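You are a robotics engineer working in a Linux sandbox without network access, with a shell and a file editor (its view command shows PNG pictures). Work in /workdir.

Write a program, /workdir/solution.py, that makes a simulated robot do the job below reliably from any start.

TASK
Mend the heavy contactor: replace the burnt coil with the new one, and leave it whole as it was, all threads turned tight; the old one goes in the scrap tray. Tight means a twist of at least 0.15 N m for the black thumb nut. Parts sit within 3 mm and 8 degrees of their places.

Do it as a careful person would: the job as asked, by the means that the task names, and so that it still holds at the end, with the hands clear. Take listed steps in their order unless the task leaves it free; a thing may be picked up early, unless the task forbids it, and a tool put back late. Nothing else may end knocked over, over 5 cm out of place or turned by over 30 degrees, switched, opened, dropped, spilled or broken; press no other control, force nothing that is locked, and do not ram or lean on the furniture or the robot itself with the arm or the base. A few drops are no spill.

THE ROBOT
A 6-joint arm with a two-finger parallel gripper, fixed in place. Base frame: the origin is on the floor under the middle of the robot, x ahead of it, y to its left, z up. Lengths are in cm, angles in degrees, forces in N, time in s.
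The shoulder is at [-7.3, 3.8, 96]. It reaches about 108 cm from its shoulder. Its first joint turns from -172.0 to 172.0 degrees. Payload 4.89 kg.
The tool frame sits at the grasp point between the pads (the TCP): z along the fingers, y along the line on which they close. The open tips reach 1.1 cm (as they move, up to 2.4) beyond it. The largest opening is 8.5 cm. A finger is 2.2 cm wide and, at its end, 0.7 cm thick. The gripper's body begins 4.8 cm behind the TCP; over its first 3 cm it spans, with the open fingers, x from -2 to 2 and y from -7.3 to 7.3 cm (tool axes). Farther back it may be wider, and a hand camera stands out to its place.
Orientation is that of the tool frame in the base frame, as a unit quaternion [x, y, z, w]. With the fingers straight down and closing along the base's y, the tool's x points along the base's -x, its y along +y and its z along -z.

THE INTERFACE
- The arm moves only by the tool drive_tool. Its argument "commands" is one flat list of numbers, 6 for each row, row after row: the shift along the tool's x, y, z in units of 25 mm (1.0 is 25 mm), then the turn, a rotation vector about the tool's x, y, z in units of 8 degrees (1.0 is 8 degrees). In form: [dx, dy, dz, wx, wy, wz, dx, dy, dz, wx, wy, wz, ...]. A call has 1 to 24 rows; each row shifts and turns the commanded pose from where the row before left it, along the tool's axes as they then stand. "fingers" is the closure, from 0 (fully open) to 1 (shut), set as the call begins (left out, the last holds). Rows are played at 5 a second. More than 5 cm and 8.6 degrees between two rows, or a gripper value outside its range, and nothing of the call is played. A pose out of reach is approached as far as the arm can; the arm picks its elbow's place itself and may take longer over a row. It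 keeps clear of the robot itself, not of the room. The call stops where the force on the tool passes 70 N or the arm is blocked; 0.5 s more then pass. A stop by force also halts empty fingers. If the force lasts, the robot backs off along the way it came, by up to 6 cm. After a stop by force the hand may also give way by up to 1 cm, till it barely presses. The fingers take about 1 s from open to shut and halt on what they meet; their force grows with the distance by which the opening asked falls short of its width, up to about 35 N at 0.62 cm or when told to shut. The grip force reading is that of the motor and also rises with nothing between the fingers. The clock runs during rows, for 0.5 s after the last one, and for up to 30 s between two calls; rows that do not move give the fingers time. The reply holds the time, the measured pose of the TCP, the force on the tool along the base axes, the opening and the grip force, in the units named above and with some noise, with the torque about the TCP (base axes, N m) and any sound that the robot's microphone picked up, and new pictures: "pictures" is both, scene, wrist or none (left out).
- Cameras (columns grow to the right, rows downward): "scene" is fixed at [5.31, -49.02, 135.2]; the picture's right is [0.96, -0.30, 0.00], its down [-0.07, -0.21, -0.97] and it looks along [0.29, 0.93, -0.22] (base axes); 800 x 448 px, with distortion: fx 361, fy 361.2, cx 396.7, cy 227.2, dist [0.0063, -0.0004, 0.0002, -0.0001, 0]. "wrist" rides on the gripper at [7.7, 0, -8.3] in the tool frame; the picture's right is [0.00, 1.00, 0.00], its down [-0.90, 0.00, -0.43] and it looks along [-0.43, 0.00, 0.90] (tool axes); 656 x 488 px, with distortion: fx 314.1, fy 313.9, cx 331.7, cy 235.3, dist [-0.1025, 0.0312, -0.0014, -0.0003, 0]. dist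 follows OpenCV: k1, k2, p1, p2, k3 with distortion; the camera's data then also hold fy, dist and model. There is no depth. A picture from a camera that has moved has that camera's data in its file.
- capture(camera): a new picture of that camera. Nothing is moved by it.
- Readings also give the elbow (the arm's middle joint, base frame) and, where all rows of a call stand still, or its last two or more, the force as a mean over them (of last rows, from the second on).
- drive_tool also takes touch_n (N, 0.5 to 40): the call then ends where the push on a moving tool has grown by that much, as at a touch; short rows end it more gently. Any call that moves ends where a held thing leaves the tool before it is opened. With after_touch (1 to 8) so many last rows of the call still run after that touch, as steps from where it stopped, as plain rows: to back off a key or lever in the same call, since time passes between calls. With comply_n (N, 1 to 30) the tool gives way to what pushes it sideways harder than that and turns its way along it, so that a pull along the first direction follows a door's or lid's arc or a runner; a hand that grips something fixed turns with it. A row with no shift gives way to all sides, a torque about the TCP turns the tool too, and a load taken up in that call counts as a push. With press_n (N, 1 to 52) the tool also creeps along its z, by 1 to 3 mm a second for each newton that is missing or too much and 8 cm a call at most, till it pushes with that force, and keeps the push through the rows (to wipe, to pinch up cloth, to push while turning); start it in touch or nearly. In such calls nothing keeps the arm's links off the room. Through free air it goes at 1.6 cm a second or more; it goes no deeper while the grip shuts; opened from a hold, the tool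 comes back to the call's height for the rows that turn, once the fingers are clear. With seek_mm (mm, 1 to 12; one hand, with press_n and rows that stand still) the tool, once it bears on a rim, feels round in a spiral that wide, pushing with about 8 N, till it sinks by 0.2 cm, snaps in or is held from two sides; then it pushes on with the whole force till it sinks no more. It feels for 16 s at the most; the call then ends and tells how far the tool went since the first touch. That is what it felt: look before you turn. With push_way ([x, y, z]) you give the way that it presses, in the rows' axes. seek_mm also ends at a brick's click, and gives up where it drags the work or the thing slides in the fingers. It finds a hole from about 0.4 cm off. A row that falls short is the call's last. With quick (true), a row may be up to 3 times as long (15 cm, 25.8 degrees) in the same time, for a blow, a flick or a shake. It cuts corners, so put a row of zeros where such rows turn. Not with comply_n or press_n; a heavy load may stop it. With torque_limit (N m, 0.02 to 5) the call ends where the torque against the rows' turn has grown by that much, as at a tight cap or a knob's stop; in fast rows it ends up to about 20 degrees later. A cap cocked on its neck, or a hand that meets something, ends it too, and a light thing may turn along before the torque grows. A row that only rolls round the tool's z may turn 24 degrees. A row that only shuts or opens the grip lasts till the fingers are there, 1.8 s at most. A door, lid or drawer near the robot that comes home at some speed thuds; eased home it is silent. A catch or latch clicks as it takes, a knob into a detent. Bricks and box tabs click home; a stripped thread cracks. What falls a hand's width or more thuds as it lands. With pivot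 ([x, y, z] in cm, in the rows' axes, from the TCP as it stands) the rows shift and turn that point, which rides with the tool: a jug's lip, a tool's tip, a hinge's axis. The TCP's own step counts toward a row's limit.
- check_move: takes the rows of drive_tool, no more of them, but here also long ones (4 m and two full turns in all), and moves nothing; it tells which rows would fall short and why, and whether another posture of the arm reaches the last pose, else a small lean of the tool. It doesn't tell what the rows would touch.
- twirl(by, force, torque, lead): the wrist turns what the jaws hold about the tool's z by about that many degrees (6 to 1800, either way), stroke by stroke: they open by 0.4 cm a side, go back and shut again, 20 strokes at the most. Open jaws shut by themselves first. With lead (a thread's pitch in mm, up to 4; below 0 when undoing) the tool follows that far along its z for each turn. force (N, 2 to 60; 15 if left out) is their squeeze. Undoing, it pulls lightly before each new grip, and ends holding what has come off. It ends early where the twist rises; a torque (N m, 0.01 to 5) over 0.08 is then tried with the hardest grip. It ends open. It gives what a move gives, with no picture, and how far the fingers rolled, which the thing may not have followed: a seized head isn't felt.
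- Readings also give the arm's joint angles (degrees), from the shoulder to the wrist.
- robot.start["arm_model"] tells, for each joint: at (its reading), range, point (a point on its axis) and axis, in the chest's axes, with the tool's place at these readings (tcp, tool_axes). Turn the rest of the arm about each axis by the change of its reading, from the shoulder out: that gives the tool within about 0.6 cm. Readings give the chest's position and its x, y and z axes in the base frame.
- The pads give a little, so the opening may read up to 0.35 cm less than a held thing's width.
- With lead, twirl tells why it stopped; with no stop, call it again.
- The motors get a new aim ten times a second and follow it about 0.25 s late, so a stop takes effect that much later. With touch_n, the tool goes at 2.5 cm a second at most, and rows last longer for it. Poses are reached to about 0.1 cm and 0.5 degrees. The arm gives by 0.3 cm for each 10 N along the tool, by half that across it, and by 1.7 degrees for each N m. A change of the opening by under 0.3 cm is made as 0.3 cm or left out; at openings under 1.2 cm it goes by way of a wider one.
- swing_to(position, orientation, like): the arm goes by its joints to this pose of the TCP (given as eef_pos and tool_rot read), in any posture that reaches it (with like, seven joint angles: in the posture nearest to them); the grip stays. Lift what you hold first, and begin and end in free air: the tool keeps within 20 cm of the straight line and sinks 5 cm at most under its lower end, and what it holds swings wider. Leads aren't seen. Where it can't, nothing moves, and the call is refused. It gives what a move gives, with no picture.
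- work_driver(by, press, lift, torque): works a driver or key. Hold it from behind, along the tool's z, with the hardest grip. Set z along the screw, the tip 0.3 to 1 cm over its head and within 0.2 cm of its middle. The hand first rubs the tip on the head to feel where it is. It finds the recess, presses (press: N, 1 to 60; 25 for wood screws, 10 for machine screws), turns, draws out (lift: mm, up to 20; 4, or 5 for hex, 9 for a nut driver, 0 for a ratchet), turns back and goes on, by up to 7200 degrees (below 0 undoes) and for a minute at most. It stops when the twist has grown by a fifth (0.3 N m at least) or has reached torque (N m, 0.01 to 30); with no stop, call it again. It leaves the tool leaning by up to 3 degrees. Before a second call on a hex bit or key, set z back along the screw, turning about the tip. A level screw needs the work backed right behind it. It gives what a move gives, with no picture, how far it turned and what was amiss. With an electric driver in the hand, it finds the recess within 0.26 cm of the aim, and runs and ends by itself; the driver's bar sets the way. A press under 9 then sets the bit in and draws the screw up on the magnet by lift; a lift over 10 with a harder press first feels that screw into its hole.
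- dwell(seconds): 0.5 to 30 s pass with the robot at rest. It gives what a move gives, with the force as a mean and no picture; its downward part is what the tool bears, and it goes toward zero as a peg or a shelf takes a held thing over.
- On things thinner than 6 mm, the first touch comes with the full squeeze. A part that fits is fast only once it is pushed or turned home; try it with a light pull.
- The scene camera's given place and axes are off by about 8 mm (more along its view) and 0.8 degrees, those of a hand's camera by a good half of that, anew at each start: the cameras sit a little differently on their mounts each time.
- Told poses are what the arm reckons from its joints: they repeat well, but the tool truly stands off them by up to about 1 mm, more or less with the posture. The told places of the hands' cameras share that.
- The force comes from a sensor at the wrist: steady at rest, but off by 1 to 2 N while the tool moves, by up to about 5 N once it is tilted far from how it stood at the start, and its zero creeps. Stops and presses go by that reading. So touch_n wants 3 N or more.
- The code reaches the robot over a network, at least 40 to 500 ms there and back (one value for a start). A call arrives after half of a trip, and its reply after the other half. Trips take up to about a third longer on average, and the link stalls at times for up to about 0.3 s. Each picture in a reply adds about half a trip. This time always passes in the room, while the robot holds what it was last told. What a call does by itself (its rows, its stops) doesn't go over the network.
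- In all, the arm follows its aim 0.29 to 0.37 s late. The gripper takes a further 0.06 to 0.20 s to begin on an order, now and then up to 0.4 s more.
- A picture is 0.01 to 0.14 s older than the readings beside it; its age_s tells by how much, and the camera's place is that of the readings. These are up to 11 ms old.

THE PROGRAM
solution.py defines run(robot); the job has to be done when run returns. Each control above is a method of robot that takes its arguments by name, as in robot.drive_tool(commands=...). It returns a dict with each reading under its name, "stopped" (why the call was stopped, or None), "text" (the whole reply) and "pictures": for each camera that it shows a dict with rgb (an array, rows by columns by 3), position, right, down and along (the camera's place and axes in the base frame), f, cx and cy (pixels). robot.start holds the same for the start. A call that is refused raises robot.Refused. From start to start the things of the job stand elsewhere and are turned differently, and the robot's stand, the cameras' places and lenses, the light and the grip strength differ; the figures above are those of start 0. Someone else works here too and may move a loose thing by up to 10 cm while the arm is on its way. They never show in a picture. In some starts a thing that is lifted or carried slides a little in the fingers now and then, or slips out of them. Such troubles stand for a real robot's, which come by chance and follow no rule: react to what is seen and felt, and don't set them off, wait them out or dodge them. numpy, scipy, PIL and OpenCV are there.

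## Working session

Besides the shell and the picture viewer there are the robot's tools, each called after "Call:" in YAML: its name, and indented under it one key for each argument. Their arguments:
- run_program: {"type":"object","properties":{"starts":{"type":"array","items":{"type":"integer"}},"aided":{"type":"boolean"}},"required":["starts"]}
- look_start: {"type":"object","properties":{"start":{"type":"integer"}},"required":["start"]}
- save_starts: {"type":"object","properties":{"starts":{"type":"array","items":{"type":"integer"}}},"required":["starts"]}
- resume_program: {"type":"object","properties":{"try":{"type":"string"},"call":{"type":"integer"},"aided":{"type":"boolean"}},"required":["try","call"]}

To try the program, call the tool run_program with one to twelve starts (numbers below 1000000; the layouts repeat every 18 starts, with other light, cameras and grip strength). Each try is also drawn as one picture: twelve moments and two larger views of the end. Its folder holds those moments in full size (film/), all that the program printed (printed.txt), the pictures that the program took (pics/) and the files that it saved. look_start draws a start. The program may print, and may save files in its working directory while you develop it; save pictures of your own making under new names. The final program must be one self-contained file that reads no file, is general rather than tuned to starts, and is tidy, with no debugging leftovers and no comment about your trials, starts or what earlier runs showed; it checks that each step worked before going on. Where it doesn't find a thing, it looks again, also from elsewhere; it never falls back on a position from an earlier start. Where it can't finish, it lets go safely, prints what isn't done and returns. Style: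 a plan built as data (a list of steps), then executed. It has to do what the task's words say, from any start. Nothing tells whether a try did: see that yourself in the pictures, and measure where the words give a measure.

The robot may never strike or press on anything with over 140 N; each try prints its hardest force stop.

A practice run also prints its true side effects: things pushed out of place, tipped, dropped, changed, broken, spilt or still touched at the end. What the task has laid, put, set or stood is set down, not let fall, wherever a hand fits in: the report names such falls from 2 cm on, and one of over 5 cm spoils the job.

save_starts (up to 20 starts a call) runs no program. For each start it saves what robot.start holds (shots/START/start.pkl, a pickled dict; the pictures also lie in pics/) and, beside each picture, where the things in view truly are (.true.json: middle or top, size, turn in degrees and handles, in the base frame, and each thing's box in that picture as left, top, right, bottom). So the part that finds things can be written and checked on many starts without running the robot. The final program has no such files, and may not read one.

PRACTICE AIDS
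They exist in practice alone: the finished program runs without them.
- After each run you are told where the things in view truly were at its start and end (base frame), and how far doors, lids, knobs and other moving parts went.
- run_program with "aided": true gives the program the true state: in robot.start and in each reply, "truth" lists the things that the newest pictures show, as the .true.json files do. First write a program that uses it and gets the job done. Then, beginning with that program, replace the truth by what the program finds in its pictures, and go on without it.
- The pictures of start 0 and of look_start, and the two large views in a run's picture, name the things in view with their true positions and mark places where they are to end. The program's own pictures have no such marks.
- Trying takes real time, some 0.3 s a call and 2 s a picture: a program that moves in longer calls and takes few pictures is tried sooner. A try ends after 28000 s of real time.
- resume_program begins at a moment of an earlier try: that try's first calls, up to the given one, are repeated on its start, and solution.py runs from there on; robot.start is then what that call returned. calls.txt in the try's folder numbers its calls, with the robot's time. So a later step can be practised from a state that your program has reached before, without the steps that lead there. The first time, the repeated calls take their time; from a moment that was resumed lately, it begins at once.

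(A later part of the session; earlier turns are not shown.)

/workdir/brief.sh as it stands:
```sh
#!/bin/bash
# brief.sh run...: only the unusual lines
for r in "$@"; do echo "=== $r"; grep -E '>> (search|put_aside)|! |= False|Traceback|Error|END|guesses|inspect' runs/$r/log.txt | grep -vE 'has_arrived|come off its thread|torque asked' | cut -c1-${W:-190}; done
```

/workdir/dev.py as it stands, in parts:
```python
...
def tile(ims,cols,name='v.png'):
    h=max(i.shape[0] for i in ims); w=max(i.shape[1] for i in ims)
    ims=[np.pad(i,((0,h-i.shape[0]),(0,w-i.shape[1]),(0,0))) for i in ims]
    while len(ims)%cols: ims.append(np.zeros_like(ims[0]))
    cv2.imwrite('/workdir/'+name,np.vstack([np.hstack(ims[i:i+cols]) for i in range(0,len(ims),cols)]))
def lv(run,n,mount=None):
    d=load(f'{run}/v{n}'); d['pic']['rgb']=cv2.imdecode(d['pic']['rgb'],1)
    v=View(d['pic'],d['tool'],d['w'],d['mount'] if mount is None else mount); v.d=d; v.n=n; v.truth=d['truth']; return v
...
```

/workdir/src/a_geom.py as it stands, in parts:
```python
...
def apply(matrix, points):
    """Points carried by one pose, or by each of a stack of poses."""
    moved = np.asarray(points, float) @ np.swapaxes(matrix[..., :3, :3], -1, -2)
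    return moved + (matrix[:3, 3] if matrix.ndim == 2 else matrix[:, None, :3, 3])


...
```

Call:
run_program:
  starts: [100,101,102,103,104,105,106,107,108,109,110,111]
  aided: true

```text
start 100: the program ran to its end; ended at 1199 s after 208 calls; force stops 0; side effects: none; picture: runs/011_start100/film.png
truly, at the start (base frame, cm): new coil middle [75.7, -50.0, 75.7], turned -111.0 degrees; terminal head middle [58.7, -53.0, 82.2], turned -135.0 degrees; arc cover middle [58.7, -53.0, 84.1], turned -135.0 degrees; black thumb nut middle [62.3, -49.4, 85.5], turned -135.0 degrees; black thumb nut middle [55.1, -56.6, 85.5], turned -135.0 degrees; burnt coil middle [58.7, -53.0, 77.5], turned -135.0 degrees; scrap tray top [46.4, -68.6, 74.4], turned -46.0 degrees
truly, at the end (base frame, cm): new coil middle [58.8, -53.0, 77.5], turned -135.0 degrees; terminal head middle [58.6, -52.9, 82.2], turned -135.0 degrees; arc cover middle [58.7, -53.1, 84.1], turned -135.0 degrees; black thumb nut middle [62.3, -49.4, 85.5], turned 45.0 degrees; black thumb nut middle [55.1, -56.6, 85.5], turned 50.0 degrees; burnt coil middle [46.4, -68.6, 76.1], turned -136.0 degrees; scrap tray top [46.4, -68.6, 74.4], turned -46.0 degrees; scrap tray middle [46.4, -68.6, 75.3], turned 134.0 degrees; contactor leaflet middle [74.5, -80.4, 87.3], turned -150.0 degrees; grey plug middle [41.4, -82.0, 74.6], turned -135.0 degrees; grey lead middle [30.6, -74.6, 74.3]
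The coil is replaced and the contactor is whole and tight again.

start 101: the program ran to its end; ended at 1279 s after 218 calls; force stops 0; side effects: none; picture: runs/011_start101/film.png
truly, at the start (base frame, cm): new coil middle [17.9, 54.0, 75.7], turned -56.0 degrees; terminal head middle [21.0, 64.0, 82.2], turned 0.0 degrees; arc cover middle [21.0, 64.0, 84.1], turned 0.0 degrees; black thumb nut middle [15.9, 64.0, 85.5], turned 0.0 degrees; black thumb nut middle [26.1, 64.0, 85.5], turned 0.0 degrees; burnt coil middle [21.0, 64.0, 77.5], turned 0.0 degrees; scrap tray top [33.8, 74.0, 74.4], turned 26.0 degrees
truly, at the end (base frame, cm): new coil middle [21.0, 64.0, 77.5], turned 0.0 degrees; terminal head middle [21.0, 64.1, 82.2], turned 0.0 degrees; arc cover middle [21.0, 64.0, 84.1], turned 0.0 degrees; black thumb nut middle [15.9, 64.0, 85.5], turned -178.0 degrees; black thumb nut middle [26.1, 64.0, 85.5], turned 178.0 degrees; burnt coil middle [33.8, 74.0, 76.1], turned 26.0 degrees; scrap tray top [33.8, 74.0, 74.4], turned 26.0 degrees; scrap tray middle [33.8, 74.0, 75.3], turned -154.0 degrees; contactor leaflet middle [25.4, 95.9, 87.3], turned -4.0 degrees; grey plug middle [53.7, 72.2, 74.6], turned 0.0 degrees; grey lead middle [56.1, 59.4, 74.3]
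The coil is replaced and the contactor is whole and tight again.

start 102: the program ran to its end; ended at 1263 s after 202 calls; force stops 0; side effects: none; picture: runs/011_start102/film.png
truly, at the start (base frame, cm): new coil middle [64.8, 40.4, 75.7], turned -75.0 degrees; terminal head middle [38.9, 51.6, 82.2], turned -45.0 degrees; arc cover middle [38.9, 51.6, 84.1], turned -45.0 degrees; black thumb nut middle [35.3, 55.2, 85.5], turned -45.0 degrees; black thumb nut middle [42.5, 48.0, 85.5], turned -45.0 degrees; burnt coil middle [38.9, 51.6, 77.5], turned -45.0 degrees; scrap tray top [47.0, 34.3, 74.4], turned 135.0 degrees
truly, at the end (base frame, cm): new coil middle [38.9, 51.6, 77.5], turned -45.0 degrees; terminal head middle [38.9, 51.7, 82.2], turned -45.0 degrees; arc cover middle [38.9, 51.7, 84.1], turned -45.0 degrees; black thumb nut middle [35.3, 55.2, 85.5], turned 122.0 degrees; black thumb nut middle [42.5, 48.0, 85.5], turned 125.0 degrees; burnt coil middle [47.0, 34.3, 76.1], turned -45.0 degrees; scrap tray top [47.0, 34.3, 74.4], turned 135.0 degrees; scrap tray middle [47.0, 34.3, 75.3], turned -45.0 degrees; contactor leaflet middle [68.1, 66.0, 87.3], turned -49.0 degrees; grey plug middle [67.8, 34.3, 74.6], turned -45.0 degrees; grey lead middle [60.5, 23.5, 74.3]
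The coil is replaced and the contactor is whole and tight again.

start 103: the program ran to its end; ended at 1239 s after 266 calls; force stops 0; side effects: none; picture: runs/011_start103/film.png
truly, at the start (base frame, cm): new coil middle [47.5, 67.9, 75.7], turned 32.0 degrees; terminal head middle [31.8, 65.8, 82.2], turned -45.0 degrees; arc cover middle [31.8, 65.8, 84.1], turned -45.0 degrees; black thumb nut middle [28.2, 69.4, 85.5], turned -45.0 degrees; black thumb nut middle [35.4, 62.2, 85.5], turned -45.0 degrees; burnt coil middle [31.8, 65.8, 77.5], turned -45.0 degrees; scrap tray top [41.4, 52.8, 74.4], turned 180.0 degrees; grey lead middle [53.4, 37.7, 74.3]; red lead middle [60.6, 30.5, 74.3]; brown lead middle [67.8, 23.3, 74.3]; grey plug middle [64.1, 45.0, 74.6], turned -45.0 degrees; red plug middle [68.0, 41.2, 74.6], turned -45.0 degrees; grey plug middle [60.7, 48.4, 74.6], turned -45.0 degrees; red plug middle [71.3, 37.8, 74.6], turned -45.0 degrees; scrap tray middle [41.4, 52.8, 75.3], turned 0.0 degrees; brown plug middle [75.2, 34.0, 74.6], turned -45.0 degrees
truly, at the end (base frame, cm): new coil middle [31.9, 65.8, 77.5], turned -45.0 degrees; terminal head middle [31.9, 65.7, 82.2], turned -45.0 degrees; arc cover middle [31.9, 65.8, 84.1], turned -45.0 degrees; black thumb nut middle [25.4, 59.4, 74.7], turned -46.0 degrees; burnt coil middle [41.4, 52.8, 76.1], turned -90.0 degrees; scrap tray top [41.4, 52.8, 74.4], turned 180.0 degrees; grey plug middle [60.7, 48.4, 74.6], turned -45.0 degrees; grey plug middle [64.1, 45.0, 74.6], turned -45.0 degrees; red plug middle [68.0, 41.2, 74.6], turned -45.0 degrees; grey lead middle [53.4, 37.7, 74.3]; red plug middle [71.3, 37.8, 74.6], turned -45.0 degrees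; red lead middle [60.6, 30.5, 74.3]; scrap tray middle [41.4, 52.8, 75.3], turned 0.0 degrees; brown plug middle [75.2, 34.0, 74.6], turned -45.0 degrees; brown lead middle [67.8, 23.3, 74.3]; brown plug middle [78.6, 30.6, 74.6], turned -45.0 degrees
Stopped at "fit right nut": the part is nowhere to be seen.
Not done: fit right nut; tighten right nut; fit left nut; tighten left nut; withdraw hand

start 104: the program ran to its end; ended at 1190 s after 193 calls; force stops 0; side effects: none; picture: runs/011_start104/film.png
truly, at the start (base frame, cm): new coil middle [75.8, 38.6, 75.7], turned 4.0 degrees; terminal head middle [60.1, 51.6, 82.2], turned -45.0 degrees; arc cover middle [60.1, 51.6, 84.1], turned -45.0 degrees; black thumb nut middle [56.5, 55.2, 85.5], turned -45.0 degrees; black thumb nut middle [63.7, 48.0, 85.5], turned -45.0 degrees; burnt coil middle [60.1, 51.6, 77.5], turned -45.0 degrees
truly, at the end (base frame, cm): new coil middle [60.1, 51.7, 77.5], turned -44.0 degrees; terminal head middle [60.1, 51.7, 82.2], turned -45.0 degrees; arc cover middle [60.1, 51.7, 84.1], turned -45.0 degrees; black thumb nut middle [56.5, 55.2, 85.5], turned 145.0 degrees; black thumb nut middle [63.7, 48.0, 85.5], turned -39.0 degrees; burnt coil middle [70.1, 58.8, 76.1], turned -48.0 degrees; scrap tray top [70.0, 58.7, 74.4], turned -48.0 degrees; scrap tray middle [70.0, 58.7, 75.3], turned 132.0 degrees; contactor leaflet middle [85.8, 71.3, 87.3], turned -37.0 degrees; grey plug middle [89.0, 34.3, 74.6], turned -45.0 degrees; grey lead middle [81.7, 23.5, 74.3]
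The coil is replaced and the contactor is whole and tight again.

start 105: the program ran to its end; ended at 1358 s after 213 calls; force stops 0; side effects: none; picture: runs/011_start105/film.png
truly, at the start (base frame, cm): new coil middle [69.4, -48.4, 75.7], turned -138.0 degrees; return spring middle [64.0, -29.0, 79.7], turned -90.0 degrees; return spring middle [64.0, -33.0, 79.7], turned -90.0 degrees; magnet carrier middle [64.0, -31.0, 80.8], turned -90.0 degrees; terminal head middle [64.0, -31.0, 82.2], turned -90.0 degrees; arc cover middle [64.0, -31.0, 84.1], turned -90.0 degrees; black thumb nut middle [64.0, -25.9, 85.5], turned -90.0 degrees; black thumb nut middle [64.0, -36.1, 85.5], turned -90.0 degrees; burnt coil middle [64.0, -31.0, 77.5], turned -90.0 degrees; scrap tray top [57.5, -49.0, 74.4], turned 90.0 degrees
truly, at the end (base frame, cm): new coil middle [64.1, -31.0, 77.5], turned -90.0 degrees; terminal head middle [63.9, -30.9, 82.2], turned -90.0 degrees; arc cover middle [64.0, -31.0, 84.1], turned -90.0 degrees; black thumb nut middle [64.0, -25.9, 85.5], turned 99.0 degrees; black thumb nut middle [64.0, -36.1, 85.5], turned 133.0 degrees; burnt coil middle [57.5, -49.0, 76.1], turned -90.0 degrees; scrap tray top [57.5, -49.0, 74.4], turned 90.0 degrees; scrap tray middle [57.5, -49.0, 75.3], turned -90.0 degrees; contactor leaflet middle [89.7, -37.9, 87.3], turned -82.0 degrees; grey plug middle [72.2, -63.7, 74.6], turned -90.0 degrees; grey lead middle [59.4, -66.1, 74.3]
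The coil is replaced and the contactor is whole and tight again.

start 106: the program ran to its end; ended at 1192 s after 195 calls; force stops 0; side effects: none; picture: runs/011_start106/film.png
truly, at the start (base frame, cm): new coil middle [78.2, 12.7, 75.7], turned 90.0 degrees; terminal head middle [67.2, 9.2, 82.2], turned -45.0 degrees; arc cover middle [67.2, 9.2, 84.1], turned -45.0 degrees; black thumb nut middle [63.6, 12.8, 85.5], turned -45.0 degrees; black thumb nut middle [70.8, 5.6, 85.5], turned -45.0 degrees; burnt coil middle [67.2, 9.2, 77.5], turned -45.0 degrees; scrap tray top [75.3, -8.1, 74.4], turned 135.0 degrees
truly, at the end (base frame, cm): new coil middle [67.3, 9.2, 77.5], turned 135.0 degrees; terminal head middle [67.3, 9.2, 82.2], turned -45.0 degrees; arc cover middle [67.2, 9.3, 84.1], turned -45.0 degrees; black thumb nut middle [63.6, 12.8, 85.5], turned 140.0 degrees; black thumb nut middle [70.8, 5.6, 85.5], turned 136.0 degrees; burnt coil middle [75.3, -8.1, 76.1], turned -45.0 degrees; scrap tray top [75.3, -8.1, 74.4], turned 135.0 degrees; scrap tray middle [75.3, -8.1, 75.3], turned -45.0 degrees; contactor leaflet middle [90.8, 26.7, 87.3], turned -39.0 degrees; grey plug middle [96.1, -8.1, 74.6], turned -45.0 degrees; grey lead middle [88.7, -18.9, 74.3]
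The coil is replaced and the contactor is whole and tight again.

start 107: the program ran to its end; ended at 1264 s after 210 calls; force stops 0; side effects: none; picture: runs/011_start107/film.png
truly, at the start (base frame, cm): new coil middle [80.2, -5.8, 75.7], turned -129.0 degrees; terminal head middle [69.0, 14.0, 82.2], turned -90.0 degrees; arc cover middle [69.0, 14.0, 84.1], turned -90.0 degrees; black thumb nut middle [69.0, 19.1, 85.5], turned -90.0 degrees; black thumb nut middle [69.0, 8.9, 85.5], turned -90.0 degrees; burnt coil middle [69.0, 14.0, 77.5], turned -90.0 degrees; scrap tray top [62.5, -4.0, 74.4], turned 90.0 degrees; grey lead middle [64.4, -21.1, 74.3]; scrap tray middle [62.5, -4.0, 75.3], turned -90.0 degrees; red lead middle [64.4, -31.3, 74.3]
truly, at the end (base frame, cm): new coil middle [69.0, 14.0, 77.5], turned -90.0 degrees; terminal head middle [69.1, 14.0, 82.2], turned -90.0 degrees; arc cover middle [69.0, 14.1, 84.1], turned -90.0 degrees; black thumb nut middle [69.0, 19.1, 85.5], turned -90.0 degrees; black thumb nut middle [69.0, 8.9, 85.5], turned 85.0 degrees; burnt coil middle [62.4, -3.9, 76.1], turned -90.0 degrees; scrap tray top [62.5, -4.0, 74.4], turned 90.0 degrees; scrap tray middle [62.5, -4.0, 75.3], turned -90.0 degrees; contactor leaflet middle [101.9, 9.5, 87.3], turned -74.0 degrees; grey plug middle [77.2, -18.7, 74.6], turned -90.0 degrees; grey lead middle [64.4, -21.1, 74.3]
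The coil is replaced and the contactor is whole and tight again.

start 108: the program ran to its end; ended at 1283 s after 198 calls; force stops 0; side effects: none; picture: runs/011_start108/film.png
truly, at the start (base frame, cm): new coil middle [54.8, 44.5, 75.7], turned 132.0 degrees; terminal head middle [67.2, 51.6, 82.2], turned -45.0 degrees; arc cover middle [67.2, 51.6, 84.1], turned -45.0 degrees; black thumb nut middle [63.6, 55.2, 85.5], turned -45.0 degrees; black thumb nut middle [70.8, 48.0, 85.5], turned -45.0 degrees; burnt coil middle [67.2, 51.6, 77.5], turned -45.0 degrees; scrap tray top [75.3, 34.3, 74.4], turned 135.0 degrees
truly, at the end (base frame, cm): new coil middle [67.2, 51.6, 77.5], turned 135.0 degrees; terminal head middle [67.2, 51.5, 82.2], turned -45.0 degrees; arc cover middle [67.1, 51.6, 84.1], turned -45.0 degrees; black thumb nut middle [63.6, 55.2, 85.5], turned -67.0 degrees; black thumb nut middle [70.8, 48.0, 85.5], turned -66.0 degrees; burnt coil middle [75.4, 34.3, 76.1], turned -45.0 degrees; scrap tray top [75.3, 34.3, 74.4], turned 135.0 degrees; scrap tray middle [75.3, 34.3, 75.3], turned -45.0 degrees; contactor leaflet middle [91.3, 70.3, 87.3], turned -40.0 degrees; grey plug middle [96.1, 34.3, 74.6], turned -45.0 degrees; grey lead middle [88.7, 23.5, 74.3]
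The coil is replaced and the contactor is whole and tight again.

start 109: the program ran to its end; ended at 1238 s after 202 calls; force stops 0; side effects: none; picture: runs/011_start109/film.png
truly, at the start (base frame, cm): new coil middle [80.5, -56.6, 75.7], turned 31.0 degrees; magnet carrier middle [72.8, -46.0, 80.8], turned -135.0 degrees; terminal head middle [72.8, -46.0, 82.2], turned -135.0 degrees; arc cover middle [72.8, -46.0, 84.1], turned -135.0 degrees; black thumb nut middle [76.4, -42.4, 85.5], turned -135.0 degrees; black thumb nut middle [69.2, -49.6, 85.5], turned -135.0 degrees; burnt coil middle [72.8, -46.0, 77.5], turned -135.0 degrees; scrap tray top [55.5, -54.1, 74.4], turned 45.0 degrees
truly, at the end (base frame, cm): new coil middle [72.8, -46.0, 77.5], turned 45.0 degrees; terminal head middle [72.8, -46.0, 82.2], turned -135.0 degrees; arc cover middle [72.9, -46.0, 84.1], turned -135.0 degrees; black thumb nut middle [76.4, -42.4, 85.5], turned 44.0 degrees; black thumb nut middle [69.2, -49.6, 85.5], turned 48.0 degrees; burnt coil middle [55.6, -54.0, 76.1], turned -135.0 degrees; scrap tray top [55.5, -54.1, 74.4], turned 45.0 degrees; scrap tray middle [55.5, -54.1, 75.3], turned -135.0 degrees; contactor leaflet middle [90.2, -73.5, 87.3], turned -128.0 degrees; grey plug middle [55.5, -74.9, 74.6], turned -135.0 degrees; grey lead middle [44.7, -67.5, 74.3]
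The coil is replaced and the contactor is whole and tight again.

start 110: the program ran to its end; ended at 1169 s after 196 calls; force stops 0; side effects: none; picture: runs/011_start110/film.png
truly, at the start (base frame, cm): new coil middle [82.9, 8.1, 75.7], turned -170.0 degrees; terminal head middle [74.0, 19.0, 82.2], turned -90.0 degrees; arc cover middle [74.0, 19.0, 84.1], turned -90.0 degrees; black thumb nut middle [74.0, 24.1, 85.5], turned -90.0 degrees; black thumb nut middle [74.0, 13.9, 85.5], turned -90.0 degrees; burnt coil middle [74.0, 19.0, 77.5], turned -90.0 degrees; scrap tray top [67.5, 1.0, 74.4], turned 90.0 degrees
truly, at the end (base frame, cm): new coil middle [74.1, 19.0, 77.5], turned -90.0 degrees; terminal head middle [73.9, 19.0, 82.2], turned -90.0 degrees; arc cover middle [74.0, 19.0, 84.1], turned -90.0 degrees; black thumb nut middle [74.0, 24.1, 85.5], turned 91.0 degrees; black thumb nut middle [74.0, 13.9, 85.5], turned 86.0 degrees; burnt coil middle [67.5, 0.9, 76.1], turned -90.0 degrees; scrap tray top [67.5, 1.0, 74.4], turned 90.0 degrees; scrap tray middle [67.5, 1.0, 75.3], turned -90.0 degrees; contactor leaflet middle [103.5, 13.3, 87.3], turned -79.0 degrees; grey plug middle [82.2, -13.7, 74.6], turned -90.0 degrees; grey lead middle [69.4, -16.1, 74.3]
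The coil is replaced and the contactor is whole and tight again.

start 111: the program ran to its end; ended at 1219 s after 202 calls; force stops 0; side effects: none; picture: runs/011_start111/film.png
truly, at the start (base frame, cm): new coil middle [87.9, 31.5, 75.7], turned 24.0 degrees; terminal head middle [74.2, 30.4, 82.2], turned -45.0 degrees; arc cover middle [74.2, 30.4, 84.1], turned -45.0 degrees; black thumb nut middle [70.6, 34.0, 85.5], turned -45.0 degrees; black thumb nut middle [77.9, 26.8, 85.5], turned -45.0 degrees; burnt coil middle [74.2, 30.4, 77.5], turned -45.0 degrees; scrap tray top [82.4, 13.1, 74.4], turned 135.0 degrees
truly, at the end (base frame, cm): new coil middle [74.3, 30.4, 77.5], turned -45.0 degrees; terminal head middle [74.2, 30.3, 82.2], turned -45.0 degrees; arc cover middle [74.3, 30.4, 84.1], turned -45.0 degrees; black thumb nut middle [70.6, 34.0, 85.5], turned 124.0 degrees; black thumb nut middle [77.9, 26.8, 85.5], turned 121.0 degrees; burnt coil middle [82.4, 13.1, 76.1], turned -45.0 degrees; scrap tray top [82.4, 13.1, 74.4], turned 135.0 degrees; scrap tray middle [82.4, 13.1, 75.3], turned -45.0 degrees; contactor leaflet middle [102.6, 42.7, 87.3], turned -53.0 degrees; grey plug middle [103.2, 13.1, 74.6], turned -45.0 degrees; grey lead middle [95.8, 2.3, 74.3]
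The coil is replaced and the contactor is whole and tight again.
```

```bash
cd /workdir && sed -i "s/grep -vE 'has_arrived|come off its thread|torque asked'/grep -vE 'has_arrived|come off its thread|torque asked|(guesses|inspect) (scrap tray|new coil) \\\\[(v1 v2|<)|END'/" brief.sh && W=170 ./brief.sh 011_start{100,101,102,104,105,106,107,108,109,110,111}
```

```text
=== 011_start100
  129.8    ! call 24 stopped in row 2: the held thing left the tool; the commanded pose is now the measured one <-4.92 0.08 16.05 y-180.0 t180.0> w 1.25 F [0.1, 0.2, 0.0]
  129.8    carry <-12.00 0.00 0.00 y-0.0 t0.0> = False 
  129.8 >> put_aside
  132.7 >> search left nut
  141.8    guesses left nut [v14 v15] [ 62.19 -49.69  87.35] 14 3 = [<-5.11 0.03 10.80 y135.0 t0.0> <-2.82 1.26 11.17 y135.0 t3.2> <-12.26 11.29 3.46 y134.3 t23.9>] (3.5s
  154.6    inspect left nut [<-5.11 0.03 10.80 y135.0 t0.0> <-2.82 1.26 11.17 y135.0 t3.2> <-12.26 11.29 3.46 y134.3 t23.9>] = True 
=== 011_start101
   59.9    guesses scrap tray [v3 v4 v5 v6] [20.97 63.99 73.97] 60 3 = [<12.80 9.99 0.00 y26.2 t0.0> <12.78 9.82 0.13 y24.5 t0.8> <11.47 10.44 0.00 y116.2 t0.0>] (21.4s)
   90.2    guesses new coil [v3 v4 v5 v6] [20.97 63.99 73.97] 60 3 = [<-3.17 -10.01 0.00 y124.4 t0.0> <-3.13 -10.04 0.00 y120.7 t0.0> <-3.99 -9.82 0.00 y34.1 t0.0>] (19.7
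  694.4    confirm new coil v39 <-3.14 -10.03 0.00 y124.4 t0.0> 1.50 = False 
  694.4    pick new coil Grasp(<-3.14 -10.03 2.55 y-55.6 t180.0> w4.6 o6.2 -> <0.00 0.00 1.80 y180.0 t0.0> seat) = False 
  694.4 >> search new coil
  706.5    guesses new coil [v40 v41] [17.84 53.96 73.97] 14 3 = [<-4.45 -14.44 0.00 y124.9 t0.0> <-4.47 -14.45 0.00 y123.3 t0.0> <-5.28 -14.28 0.00 y35.0 t0.0>] (5.5s)
  734.2    ! call 126 stopped in row 5: the held thing left the tool; the commanded pose is now the measured one <-4.48 -14.51 10.93 y-55.6 t179.9> w 3.71 F [-0.4, 0.8, 0
  734.2    carry <0.00 0.00 1.80 y180.0 t0.0> = False (1.1s)
  734.2 >> put_aside
  737.7 >> search new coil
  747.4    guesses new coil [v46 v47] [16.5  49.48 82.33] 14 3 = [<-4.68 -14.23 0.00 y101.2 t0.0> <-4.68 -14.24 0.00 y99.9 t0.0> <-4.26 -16.27 0.00 y101.7 t0.0>] (4.5s)
=== 011_start102
=== 011_start104
=== 011_start105
  726.0    confirm new coil v37 <17.41 5.41 0.00 y131.7 t0.0> 1.50 = False 
  726.0    pick new coil Grasp(<17.41 5.41 2.55 y131.7 t180.0> w4.6 o6.2 -> <0.00 0.00 1.80 y180.0 t0.0> seat) = False 
  726.0 >> search new coil
  739.4    guesses new coil [v38 v39] [ 69.43 -48.43  74.02] 14 3 = [<24.38 10.07 0.00 y129.8 t0.0> <17.18 19.87 0.00 y88.4 t0.0> <17.72 19.80 0.00 y-178.2 t0.0>] (5.4s)
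  911.0    pick arc cover Grasp(<4.04 9.10 2.61 y-0.2 t179.5> w3.0 o4.6 -> <0.00 0.00 9.40 y-0.0 t0.0> seat) = False 
  911.0 >> search arc cover
  923.9    guesses arc cover [v58 v59] [ 73.11 -35.07  74.02] 14 3 = [<4.07 9.09 0.00 y179.7 t0.0> <1.46 9.02 0.00 y-179.2 t0.0> <6.67 9.08 0.00 y179.8 t0.0>] (5.1s)
  940.0    inspect arc cover [<4.07 9.09 0.00 y179.7 t0.0> <1.46 9.02 0.00 y-179.2 t0.0> <6.67 9.08 0.00 y179.8 t0.0>] = True (0.5s)
=== 011_start106
   52.2    guesses scrap tray [v2 v3 v4 v5] [67.2   9.24 73.97] 60 3 = [<18.00 -6.46 0.00 y-180.0 t0.0> <18.00 -6.46 0.00 y-179.9 t0.0> <16.99 -7.45 0.00 y90.1 t0.0>] (20
   84.7    guesses new coil [v2 v3 v4 v5] [67.2   9.24 73.97] 60 3 = [<5.36 10.28 0.00 y134.8 t0.0> <5.36 10.33 0.00 y138.9 t0.0> <6.22 10.28 0.00 y-134.8 t0.0>] (19.2s)
=== 011_start107
   67.3    guesses scrap tray [v2 v3 v4 v5] [68.99 14.07 74.03] 60 3 = [<18.01 -6.50 0.00 y-180.0 t0.0> <17.00 -7.51 0.00 y90.2 t0.0> <17.00 -7.51 0.00 y-89.9 t0.0>] (20.
  100.5    guesses new coil [v2 v3 v4 v5] [68.99 14.07 74.03] 60 3 = [<19.81 11.18 0.00 y140.8 t0.0> <19.71 12.01 0.00 y-129.7 t0.0> <19.84 11.22 0.00 y151.3 t0.0>] (19.2
  790.5    ! call 147 stopped in row 7: the held thing left the tool; the commanded pose is now the measured one <-12.95 -9.99 16.62 y-180.0 t179.8> w 3.08 F [0.3, -0.5, 
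  790.5    ! sound [('heard', 'thud')]
  790.5    carry <0.00 0.00 5.40 y0.0 t0.0> = False (1.3s)
  790.5 >> put_aside
  794.3 >> search magnet carrier
  804.1    guesses magnet carrier [v48 v49] [58.98 26.97 88.  ] 14 3 = [<-11.20 -10.13 0.00 y-177.0 t0.0> <-9.08 -9.93 0.87 y-176.6 t4.7> <-6.61 -9.72 1.20 y-176.4 t4.3>]
  819.4    inspect magnet carrier [<-11.20 -10.13 0.00 y-177.0 t0.0> <-9.08 -9.93 0.87 y-176.6 t4.7> <-6.61 -9.72 1.20 y-176.4 t4.3>] = True (0.5s)
=== 011_start108
  876.6    pick right nut Grasp(<-1.97 8.99 2.65 y-0.0 t179.8> w2.4 o4.0 -> <5.10 0.00 11.40 y-0.0 t0.0> seat) = False 
  876.6 >> search right nut
  887.0    guesses right nut [v55 v56] [72.23 59.41 74.02] 14 3 = [<-1.98 8.95 0.00 y45.2 t0.0> <2.32 0.11 10.88 y45.2 t6.3> <3.82 22.09 0.00 y45.2 t0.0>] (3.4s)
  897.9    inspect right nut [<-1.98 8.95 0.00 y45.2 t0.0> <2.32 0.11 10.88 y45.2 t6.3> <3.82 22.09 0.00 y45.2 t0.0>] = True 
=== 011_start109
=== 011_start110
=== 011_start111
  794.0 >> search right nut
  803.8    guesses right nut [v52 v53] [85.51 23.31 74.  ] 14 3 = [<12.97 2.95 0.00 y45.0 t0.0> <18.28 -6.68 3.07 y43.8 t18.7> <15.55 -7.27 2.60 y45.4 t11.5>] (3.6s)
  816.6    inspect right nut [<12.97 2.95 0.00 y45.0 t0.0> <18.28 -6.68 3.07 y43.8 t18.7> <15.55 -7.27 2.60 y45.4 t11.5>] = True 
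```

```bash
cd /workdir && W=200 ./brief.sh 011_start103
```

```text
=== 011_start103
   63.3    guesses scrap tray [v3 v4 v5 v6] [31.86 65.7  74.01] 60 3 = [<15.94 -2.38 0.00 y-135.4 t0.0> <15.94 -2.38 0.00 y44.7 t0.0> <15.07 -3.12 0.14 y-136.5 t1.5>] (21.5s)
   96.8    guesses new coil [v3 v4 v5 v6] [31.86 65.7  74.01] 60 3 = [<9.62 12.63 0.00 y76.9 t0.0> <10.02 11.92 0.00 y167.2 t0.0> <8.98 12.23 0.00 y169.5 t0.0>] (18.4s)
  360.4    set_down <-12.00 0.00 0.00 y0.0 t0.0> bench = False 
  360.4 >> put_aside
  378.5 >> search left nut
  390.6    guesses left nut [v17 v18] [25.43 59.38 74.01] 14 3 = [<0.01 -8.97 0.00 y45.0 t0.0> <1.14 -2.25 9.45 y44.4 t14.2> <-1.51 -2.57 9.27 y45.0 t2.5>] (3.9s)
  404.3    inspect left nut [<0.01 -8.97 0.00 y45.0 t0.0> <1.14 -2.25 9.45 y44.4 t14.2> <-1.51 -2.57 9.27 y45.0 t2.5>] = True 
  841.9    ! call 151 stopped in row 5: the held thing left the tool; the commanded pose is now the measured one <-2.15 0.08 15.91 y-0.1 t179.7> w 0.54 F [-0.9, 0.2, 0.3]
  841.9    ! sound [('heard', 'thud')]
  841.9    carry <-2.00 0.00 4.60 y0.0 t0.0> = False (0.5s)
  841.9 >> put_aside
  845.3 >> search left spring
  855.0    guesses left spring [v50 v51] [30.45 67.22 87.23] 14 3 = [<-7.51 2.95 0.84 y45.0 t3.2> <0.00 -8.35 1.67 y45.0 t3.3> <8.16 -3.68 0.56 y45.0 t2.0>] (3.5s)
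  870.2    inspect left spring [<-7.51 2.95 0.84 y45.0 t3.2> <0.00 -8.35 1.67 y45.0 t3.3> <8.16 -3.68 0.56 y45.0 t2.0>] = True 
 1016.3    ! call 208 stopped in row 5: the held thing left the tool; the commanded pose is now the measured one <-12.03 -0.02 11.34 y180.0 t179.8> w 1.53 F [-1.1, 0.1, -0.4]
 1016.3    carry <5.10 0.00 11.40 y0.0 t0.0> = False 
 1016.3 >> put_aside
 1019.7 >> search right nut
 1029.4    guesses right nut [v71 v72] [23.37 74.14 82.75] 14 3 = [<-11.53 3.60 0.00 y45.0 t0.0>] (3.4s)
 1042.6    inspect right nut [<-11.53 3.60 0.00 y45.0 t0.0>] = True 
 1056.7    ! call 221 stopped in row 4: the held thing left the tool; the commanded pose is now the measured one <-0.74 1.28 16.54 y179.8 t179.8> w 1.29 F [-1.7, 0.2, -0.7]
 1056.7    ! sound [('heard', 'thud')]
 1056.7    carry <5.10 0.00 11.40 y45.0 t0.0> = False 
 1056.7 >> put_aside
 1060.0 >> search right nut
 1069.9    guesses right nut [v77 v78] [32.14 67.25 87.91] 14 3 = [<1.83 -3.34 0.77 y45.0 t10.4> <9.48 -3.94 -0.72 y45.0 t1.2> <8.24 -3.43 1.63 y45.0 t1.1>] (3.7s)
 1104.7    inspect right nut [<1.83 -3.34 0.77 y45.0 t10.4> <9.48 -3.94 -0.72 y45.0 t1.2> <8.24 -3.43 1.63 y45.0 t1.1>] = False (1.4s)
 1123.9    guesses right nut [v85 v86 v87 v88] [32.14 67.25 87.91] 60 3 = [<33.06 8.22 0.00 y45.0 t0.0> <14.93 -0.55 3.89 y43.4 t21.4> <12.39 -20.88 0.00 y45.0 t0.0>] (7.5s)
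 1171.1    inspect right nut [<33.06 8.22 0.00 y45.0 t0.0> <14.93 -0.55 3.89 y43.4 t21.4> <12.39 -20.88 0.00 y45.0 t0.0>] = False (1.4s)
 1188.2    guesses right nut [v95 v96 v97 v98] [32.14 67.25 87.91] 60 3 = [<33.02 7.55 0.00 y45.0 t0.0> <12.38 -20.76 0.00 y45.0 t0.0> <33.50 5.29 0.00 y45.0 t0.0>] (7.8s)
 1236.9    inspect right nut [<33.02 7.55 0.00 y45.0 t0.0> <12.38 -20.76 0.00 y45.0 t0.0> <33.50 5.29 0.00 y45.0 t0.0>] = False (1.2s)
 1236.9    search right nut = False (23.2s)
```

```bash
cd /workdir && cat > show.py <<'EOF'
from dev import *
r=sys.argv[1]; ns=[int(x) for x in sys.argv[2:]]
ims=[]
for n in ns:
    v=lv(r,n); im=np.asarray(v.lens['rgb'])[:,:,::-1]; im=(255*(im/255.)**0.8).astype(np.uint8).copy()
    cv2.putText(im,str(n),(5,20),0,0.7,(0,255,255),2); ims.append(im)
tile(ims,min(3,len(ims)) if len(ims)!=4 else 2)
EOF
python3 show.py 011_start103 50 51 76 77 78 85; sed -n 10,24p runs/011_start100/log.txt | cut -c1-200; grep -B4 'pick arc cover.*False' runs/011_start105/log.txt | cut -c1-160; grep -B4 'pick right nut.*False' runs/011_start108/log.txt | cut -c1-160; grep -B22 'set_down.*False' runs/011_start103/log.txt | head -30 | cut -c1-170
```

```text
  117.9    measure contactor = None (46.3s)
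  117.9 >> take_out left nut
  117.9    call 20
  117.9    has_arrived left nut bench = False 
  117.9    choose_grasp left nut bench = Grasp(<-5.10 0.00 13.44 y180.0 t180.0> w2.4 o4.0 -> <-12.00 0.00 0.00 y-0.0 t0.0> bench) (0.9s)
  122.8      fit left nut [v12] <-5.10 0.00 10.80 y-0.0 t0.0> -> [<-4.90 0.04 10.80 y-0.0 t0.0> 0.67]
  122.8    confirm left nut v12 <-5.10 0.00 10.80 y-0.0 t0.0> 1.50 = True 
  126.7      fit left nut [v13] <-4.90 0.04 10.80 y-0.0 t0.0> -> [<-4.80 0.03 10.80 y-0.0 t0.0> 0.47]
  126.7    confirm left nut v13 <-4.90 0.04 10.80 y-0.0 t0.0> 0.30 0.40 = True 
  128.4    pick left nut Grasp(<-5.10 0.00 13.44 y180.0 t180.0> w2.4 o4.0 -> <-12.00 0.00 0.00 y-0.0 t0.0> bench) = True 
  129.8    ! call 24 stopped in row 2: the held thing left the tool; the commanded pose is now the measured one <-4.92 0.08 16.05 y-180.0 t180.0> w 1.25 F [0.1, 0.2, 0.0]
  129.8    carry <-12.00 0.00 0.00 y-0.0 t0.0> = False 
  129.8 >> put_aside
  132.7    put_aside = None 
  132.7 >> search left nut
  901.2    has_arrived arc cover seat = False 
  901.2    choose_grasp arc cover seat = Grasp(<4.04 9.10 2.61 y-0.2 t179.5> w3.0 o4.6 -> <0.00 0.00 9.40 y-0.0 t0.0> seat) 
  904.7      fit arc cover [v57] <4.04 9.08 0.00 y-0.2 t0.5> -> [<4.04 9.09 0.00 y-0.6 t0.5> 0.89]
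  904.7    confirm arc cover v57 <4.04 9.08 0.00 y-0.2 t0.5> 1.50 = True 
  911.0    pick arc cover Grasp(<4.04 9.10 2.61 y-0.2 t179.5> w3.0 o4.6 -> <0.00 0.00 9.40 y-0.0 t0.0> seat) = False 
  867.0    has_arrived right nut seat = False 
  867.0    choose_grasp right nut seat = Grasp(<-1.97 8.99 2.65 y-0.0 t179.8> w2.4 o4.0 -> <5.10 0.00 11.40 y-0.0 t0.0> seat) 
  870.6      fit right nut [v54] <-1.97 8.98 0.00 y0.2 t0.2> -> [<-1.99 8.98 0.00 y0.2 t0.2> 0.66]
  870.6    confirm right nut v54 <-1.97 8.98 0.00 y0.2 t0.2> 1.50 = True 
  876.6    pick right nut Grasp(<-1.97 8.99 2.65 y-0.0 t179.8> w2.4 o4.0 -> <5.10 0.00 11.40 y-0.0 t0.0> seat) = False 
   96.8    inspect scrap tray [<15.94 -2.38 0.00 y-135.4 t0.0> <15.94 -2.38 0.00 y44.7 t0.0> <15.07 -3.12 0.14 y-136.5 t1.5>] = True (0.6s)
   96.8    guesses new coil [v3 v4 v5 v6] [31.86 65.7  74.01] 60 3 = [<9.62 12.63 0.00 y76.9 t0.0> <10.02 11.92 0.00 y167.2 t0.0> <8.98 12.23 0.00 y169.5 t0.0>] (18.4s)
  125.9      fit new coil [v12 v13] <9.62 12.63 0.00 y76.9 t0.0> -> [<9.61 12.65 0.00 y76.8 t0.0> 0.89]
  125.9    inspect new coil [<9.62 12.63 0.00 y76.9 t0.0> <10.02 11.92 0.00 y167.2 t0.0> <8.98 12.23 0.00 y169.5 t0.0>] = True (0.5s)
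  125.9    measure contactor = None (45.7s)
  125.9 >> take_out left nut
  125.9    call 22
  125.9    has_arrived left nut bench = False 
  125.9    choose_grasp left nut bench = Grasp(<-5.10 0.00 13.44 y90.0 t180.0> w2.4 o4.0 -> <-12.00 0.00 0.00 y0.0 t0.0> bench) (1.0s)
  132.4      fit left nut [v14] <-5.10 0.00 10.80 y0.0 t0.0> -> [<-5.11 0.03 10.80 y0.0 t0.0> 0.74]
  132.4    confirm left nut v14 <-5.10 0.00 10.80 y0.0 t0.0> 1.50 = True 
  136.5      fit left nut [v15] <-5.11 0.03 10.80 y0.0 t0.0> -> [<-5.14 0.01 10.80 y0.0 t0.0> 0.76]
  136.5    confirm left nut v15 <-5.11 0.03 10.80 y0.0 t0.0> 0.30 0.40 = True 
  202.6      twirl -710.0 5 <-5.18 0.03 13.69 y79.9 t179.3> w 3.6 F [-0.8, -0.4, 0.3]
  266.4      twirl -720.0 5 <-5.18 0.04 13.99 y79.3 t179.4> w 3.6 F [-0.8, 0.1, -0.2]
  330.8      twirl -720.0 5 <-5.16 0.04 14.25 y79.5 t179.4> w 3.6 F [-1.8, 0.0, -0.3]
  349.0    ! call 29 it has come off its thread and is still held <-5.14 0.08 14.80 y79.4 t179.4> w 2.41 F [-1.2, 0.3, -0.6]
  349.0      twirl -180.0 2 <-5.14 0.08 14.80 y79.4 t179.4> w 2.41 F [-1.2, 0.3, -0.6]
  351.4    unscrew = True 
  351.4    pick left nut Grasp(<-5.10 0.00 13.44 y90.0 t180.0> w2.4 o4.0 -> <-12.00 0.00 0.00 y0.0 t0.0> bench) = True (0.5s)
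  354.1    carry <-12.00 0.00 0.00 y0.0 t0.0> = True 
  359.2      feel_down False short 1.94 slide 0.24 xy [-0.14  0.11] F [-3.7, 4.1, 0.9] w 2.41
  360.4    set_down <-12.00 0.00 0.00 y0.0 t0.0> bench = False 
```

View /workdir/v.png

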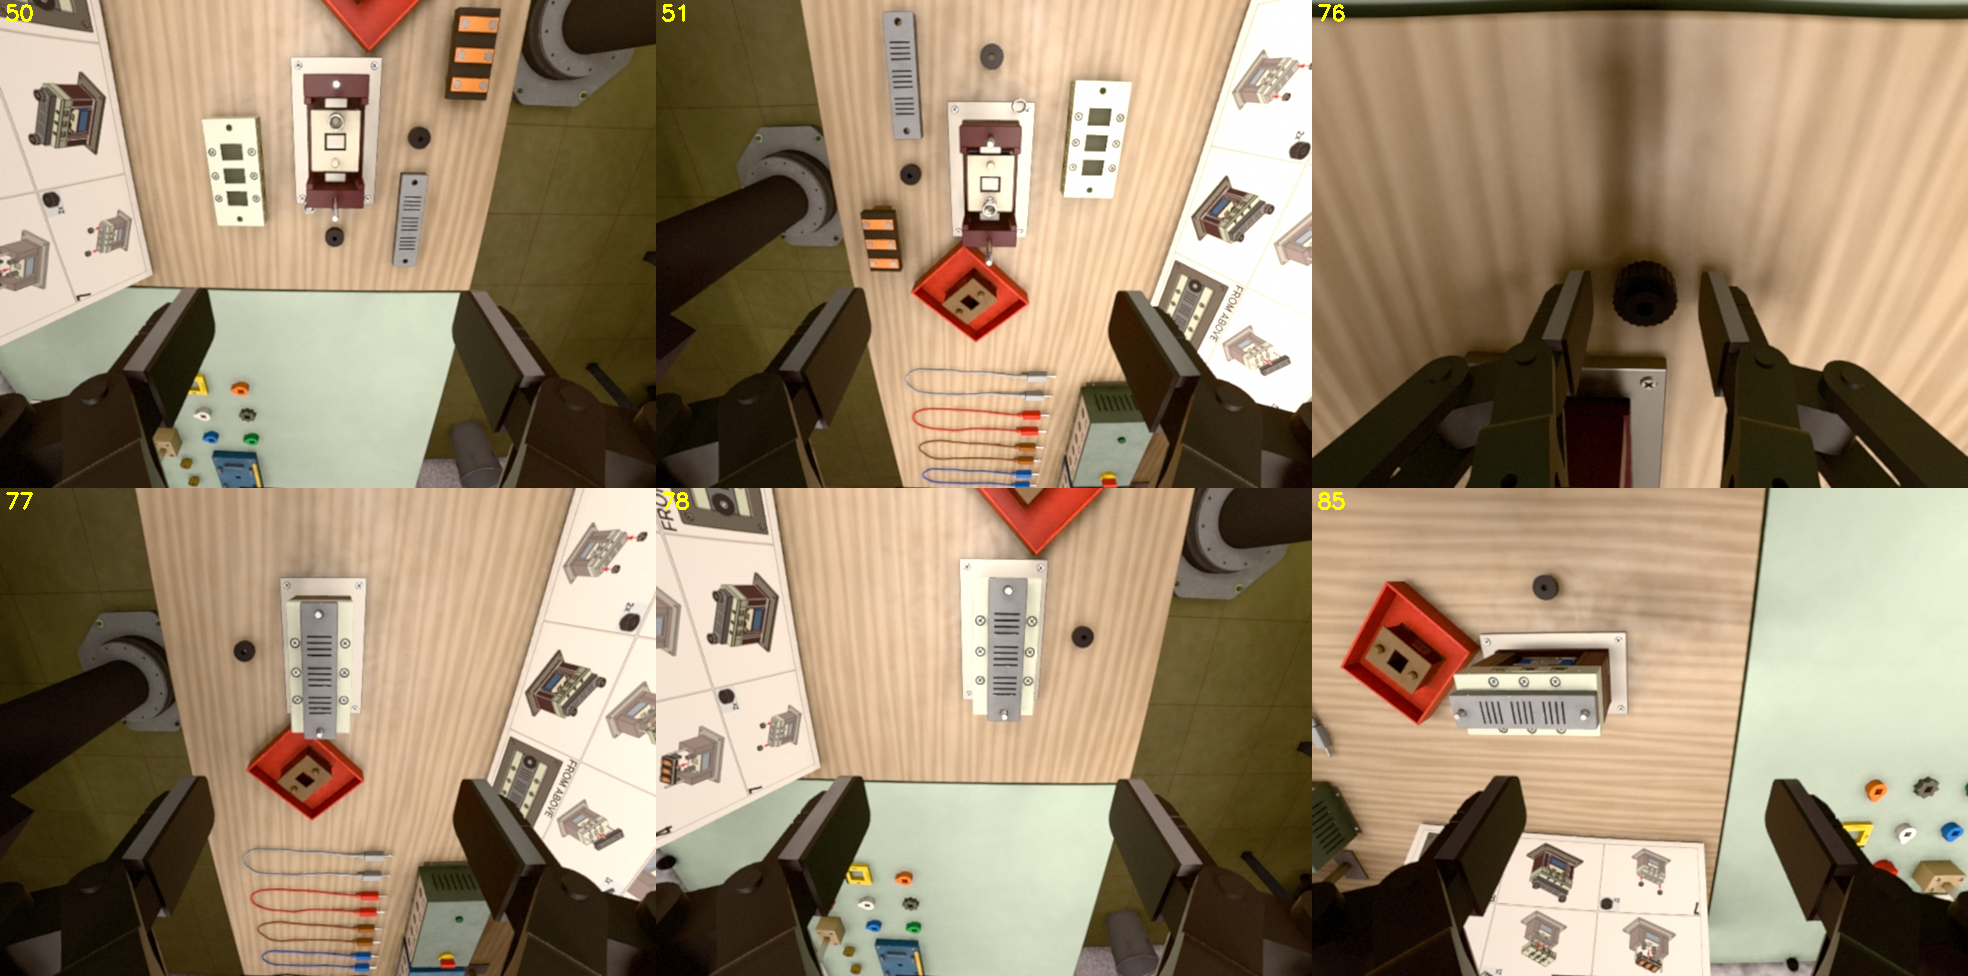

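```bash
cd /workdir && python3 show.py 011_start103 86 87 88 89 91 93; python3 - <<'EOF'
from dev import *
for n in range(76,104):
    try: v=lv('011_start103',n)
    except: break
    F=v.d['frame']
    print(n,[(t['name'],apply(np.linalg.inv(F),t.get('centre') or t.get('top')).round(1).tolist()) for t in v.truth if 'nut' in t['name']])
EOF
grep -n -A2 -E '^22[0-3]' runs/011_start103/calls.txt | cut -c1-220 | head
```

```text
76 [('black thumb nut', [-0.1, -9.0, 0.7]), ('black thumb nut', [-11.6, 3.6, 0.7])]
77 [('black thumb nut', [-0.1, -9.0, 0.7]), ('black thumb nut', [-39.3, 58.8, 1.2])]
78 [('black thumb nut', [-0.1, -9.0, 0.7]), ('black thumb nut', [-39.3, 58.8, 1.2])]
79 [('black thumb nut', [-0.1, -9.0, 0.7]), ('black thumb nut', [-39.3, 58.8, 1.2])]
80 [('black thumb nut', [-0.1, -9.0, 0.7]), ('black thumb nut', [-39.3, 58.8, 1.2])]
81 [('black thumb nut', [-0.1, -9.0, 0.7]), ('black thumb nut', [-39.3, 58.8, 1.2])]
82 [('black thumb nut', [-0.1, -9.0, 0.7]), ('black thumb nut', [-39.3, 58.8, 1.2])]
83 [('black thumb nut', [-0.1, -9.0, 0.7]), ('black thumb nut', [-39.3, 58.8, 1.2])]
84 [('black thumb nut', [-0.1, -9.0, 0.7]), ('black thumb nut', [-39.3, 58.8, 1.2])]
85 [('black thumb nut', [-0.1, -9.0, 0.7]), ('black thumb nut', [-39.3, 58.8, 1.2])]
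86 [('black thumb nut', [-0.1, -9.0, 0.7]), ('black thumb nut', [-39.3, 58.8, 1.2])]
87 [('black thumb nut', [-0.1, -9.0, 0.7]), ('black thumb nut', [-39.3, 58.8, 1.2])]
88 [('black thumb nut', [-0.1, -9.0, 0.7]), ('black thumb nut', [-39.3, 58.8, 1.2])]
89 [('black thumb nut', [-0.1, -9.0, 0.7]), ('black thumb nut', [-39.3, 58.8, 1.2])]
90 [('black thumb nut', [-0.1, -9.0, 0.7]), ('black thumb nut', [-39.3, 58.8, 1.2])]
91 [('black thumb nut', [-0.1, -9.0, 0.7]), ('black thumb nut', [-39.3, 58.8, 1.2])]
92 [('black thumb nut', [-0.1, -9.0, 0.7]), ('black thumb nut', [-39.3, 58.8, 1.2])]
93 [('black thumb nut', [-0.1, -9.0, 0.7]), ('black thumb nut', [-39.3, 58.8, 1.2])]
94 [('black thumb nut', [-0.1, -9.0, 0.7]), ('black thumb nut', [-39.3, 58.8, 1.2])]
95 [('black thumb nut', [-0.1, -9.0, 0.7]), ('black thumb nut', [-39.3, 58.8, 1.2])]
96 [('black thumb nut', [-0.1, -9.0, 0.7]), ('black thumb nut', [-39.3, 58.8, 1.2])]
97 [('black thumb nut', [-0.1, -9.0, 0.7]), ('black thumb nut', [-39.3, 58.8, 1.2])]
98 [('black thumb nut', [-0.1, -9.0, 0.7]), ('black thumb nut', [-39.3, 58.8, 1.2])]
99 [('black thumb nut', [-0.1, -9.0, 0.7]), ('black thumb nut', [-39.3, 58.8, 1.2])]
100 [('black thumb nut', [-0.1, -9.0, 0.7]), ('black thumb nut', [-39.3, 58.8, 1.2])]
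101 [('black thumb nut', [-0.1, -9.0, 0.7]), ('black thumb nut', [-39.3, 58.8, 1.2])]
102 [('black thumb nut', [-0.1, -9.0, 0.7]), ('black thumb nut', [-39.3, 58.8, 1.2])]
103 [('black thumb nut', [-0.1, -9.0, 0.7]), ('black thumb nut', [-39.3, 58.8, 1.2])]
220:220 1055.0 s drive_tool
221:221 1056.7 s drive_tool
222:222 1057.9 s drive_tool
223:223 1060.0 s drive_tool
224-224 1062.4 s drive_tool
225-225 1068.1 s drive_tool
```

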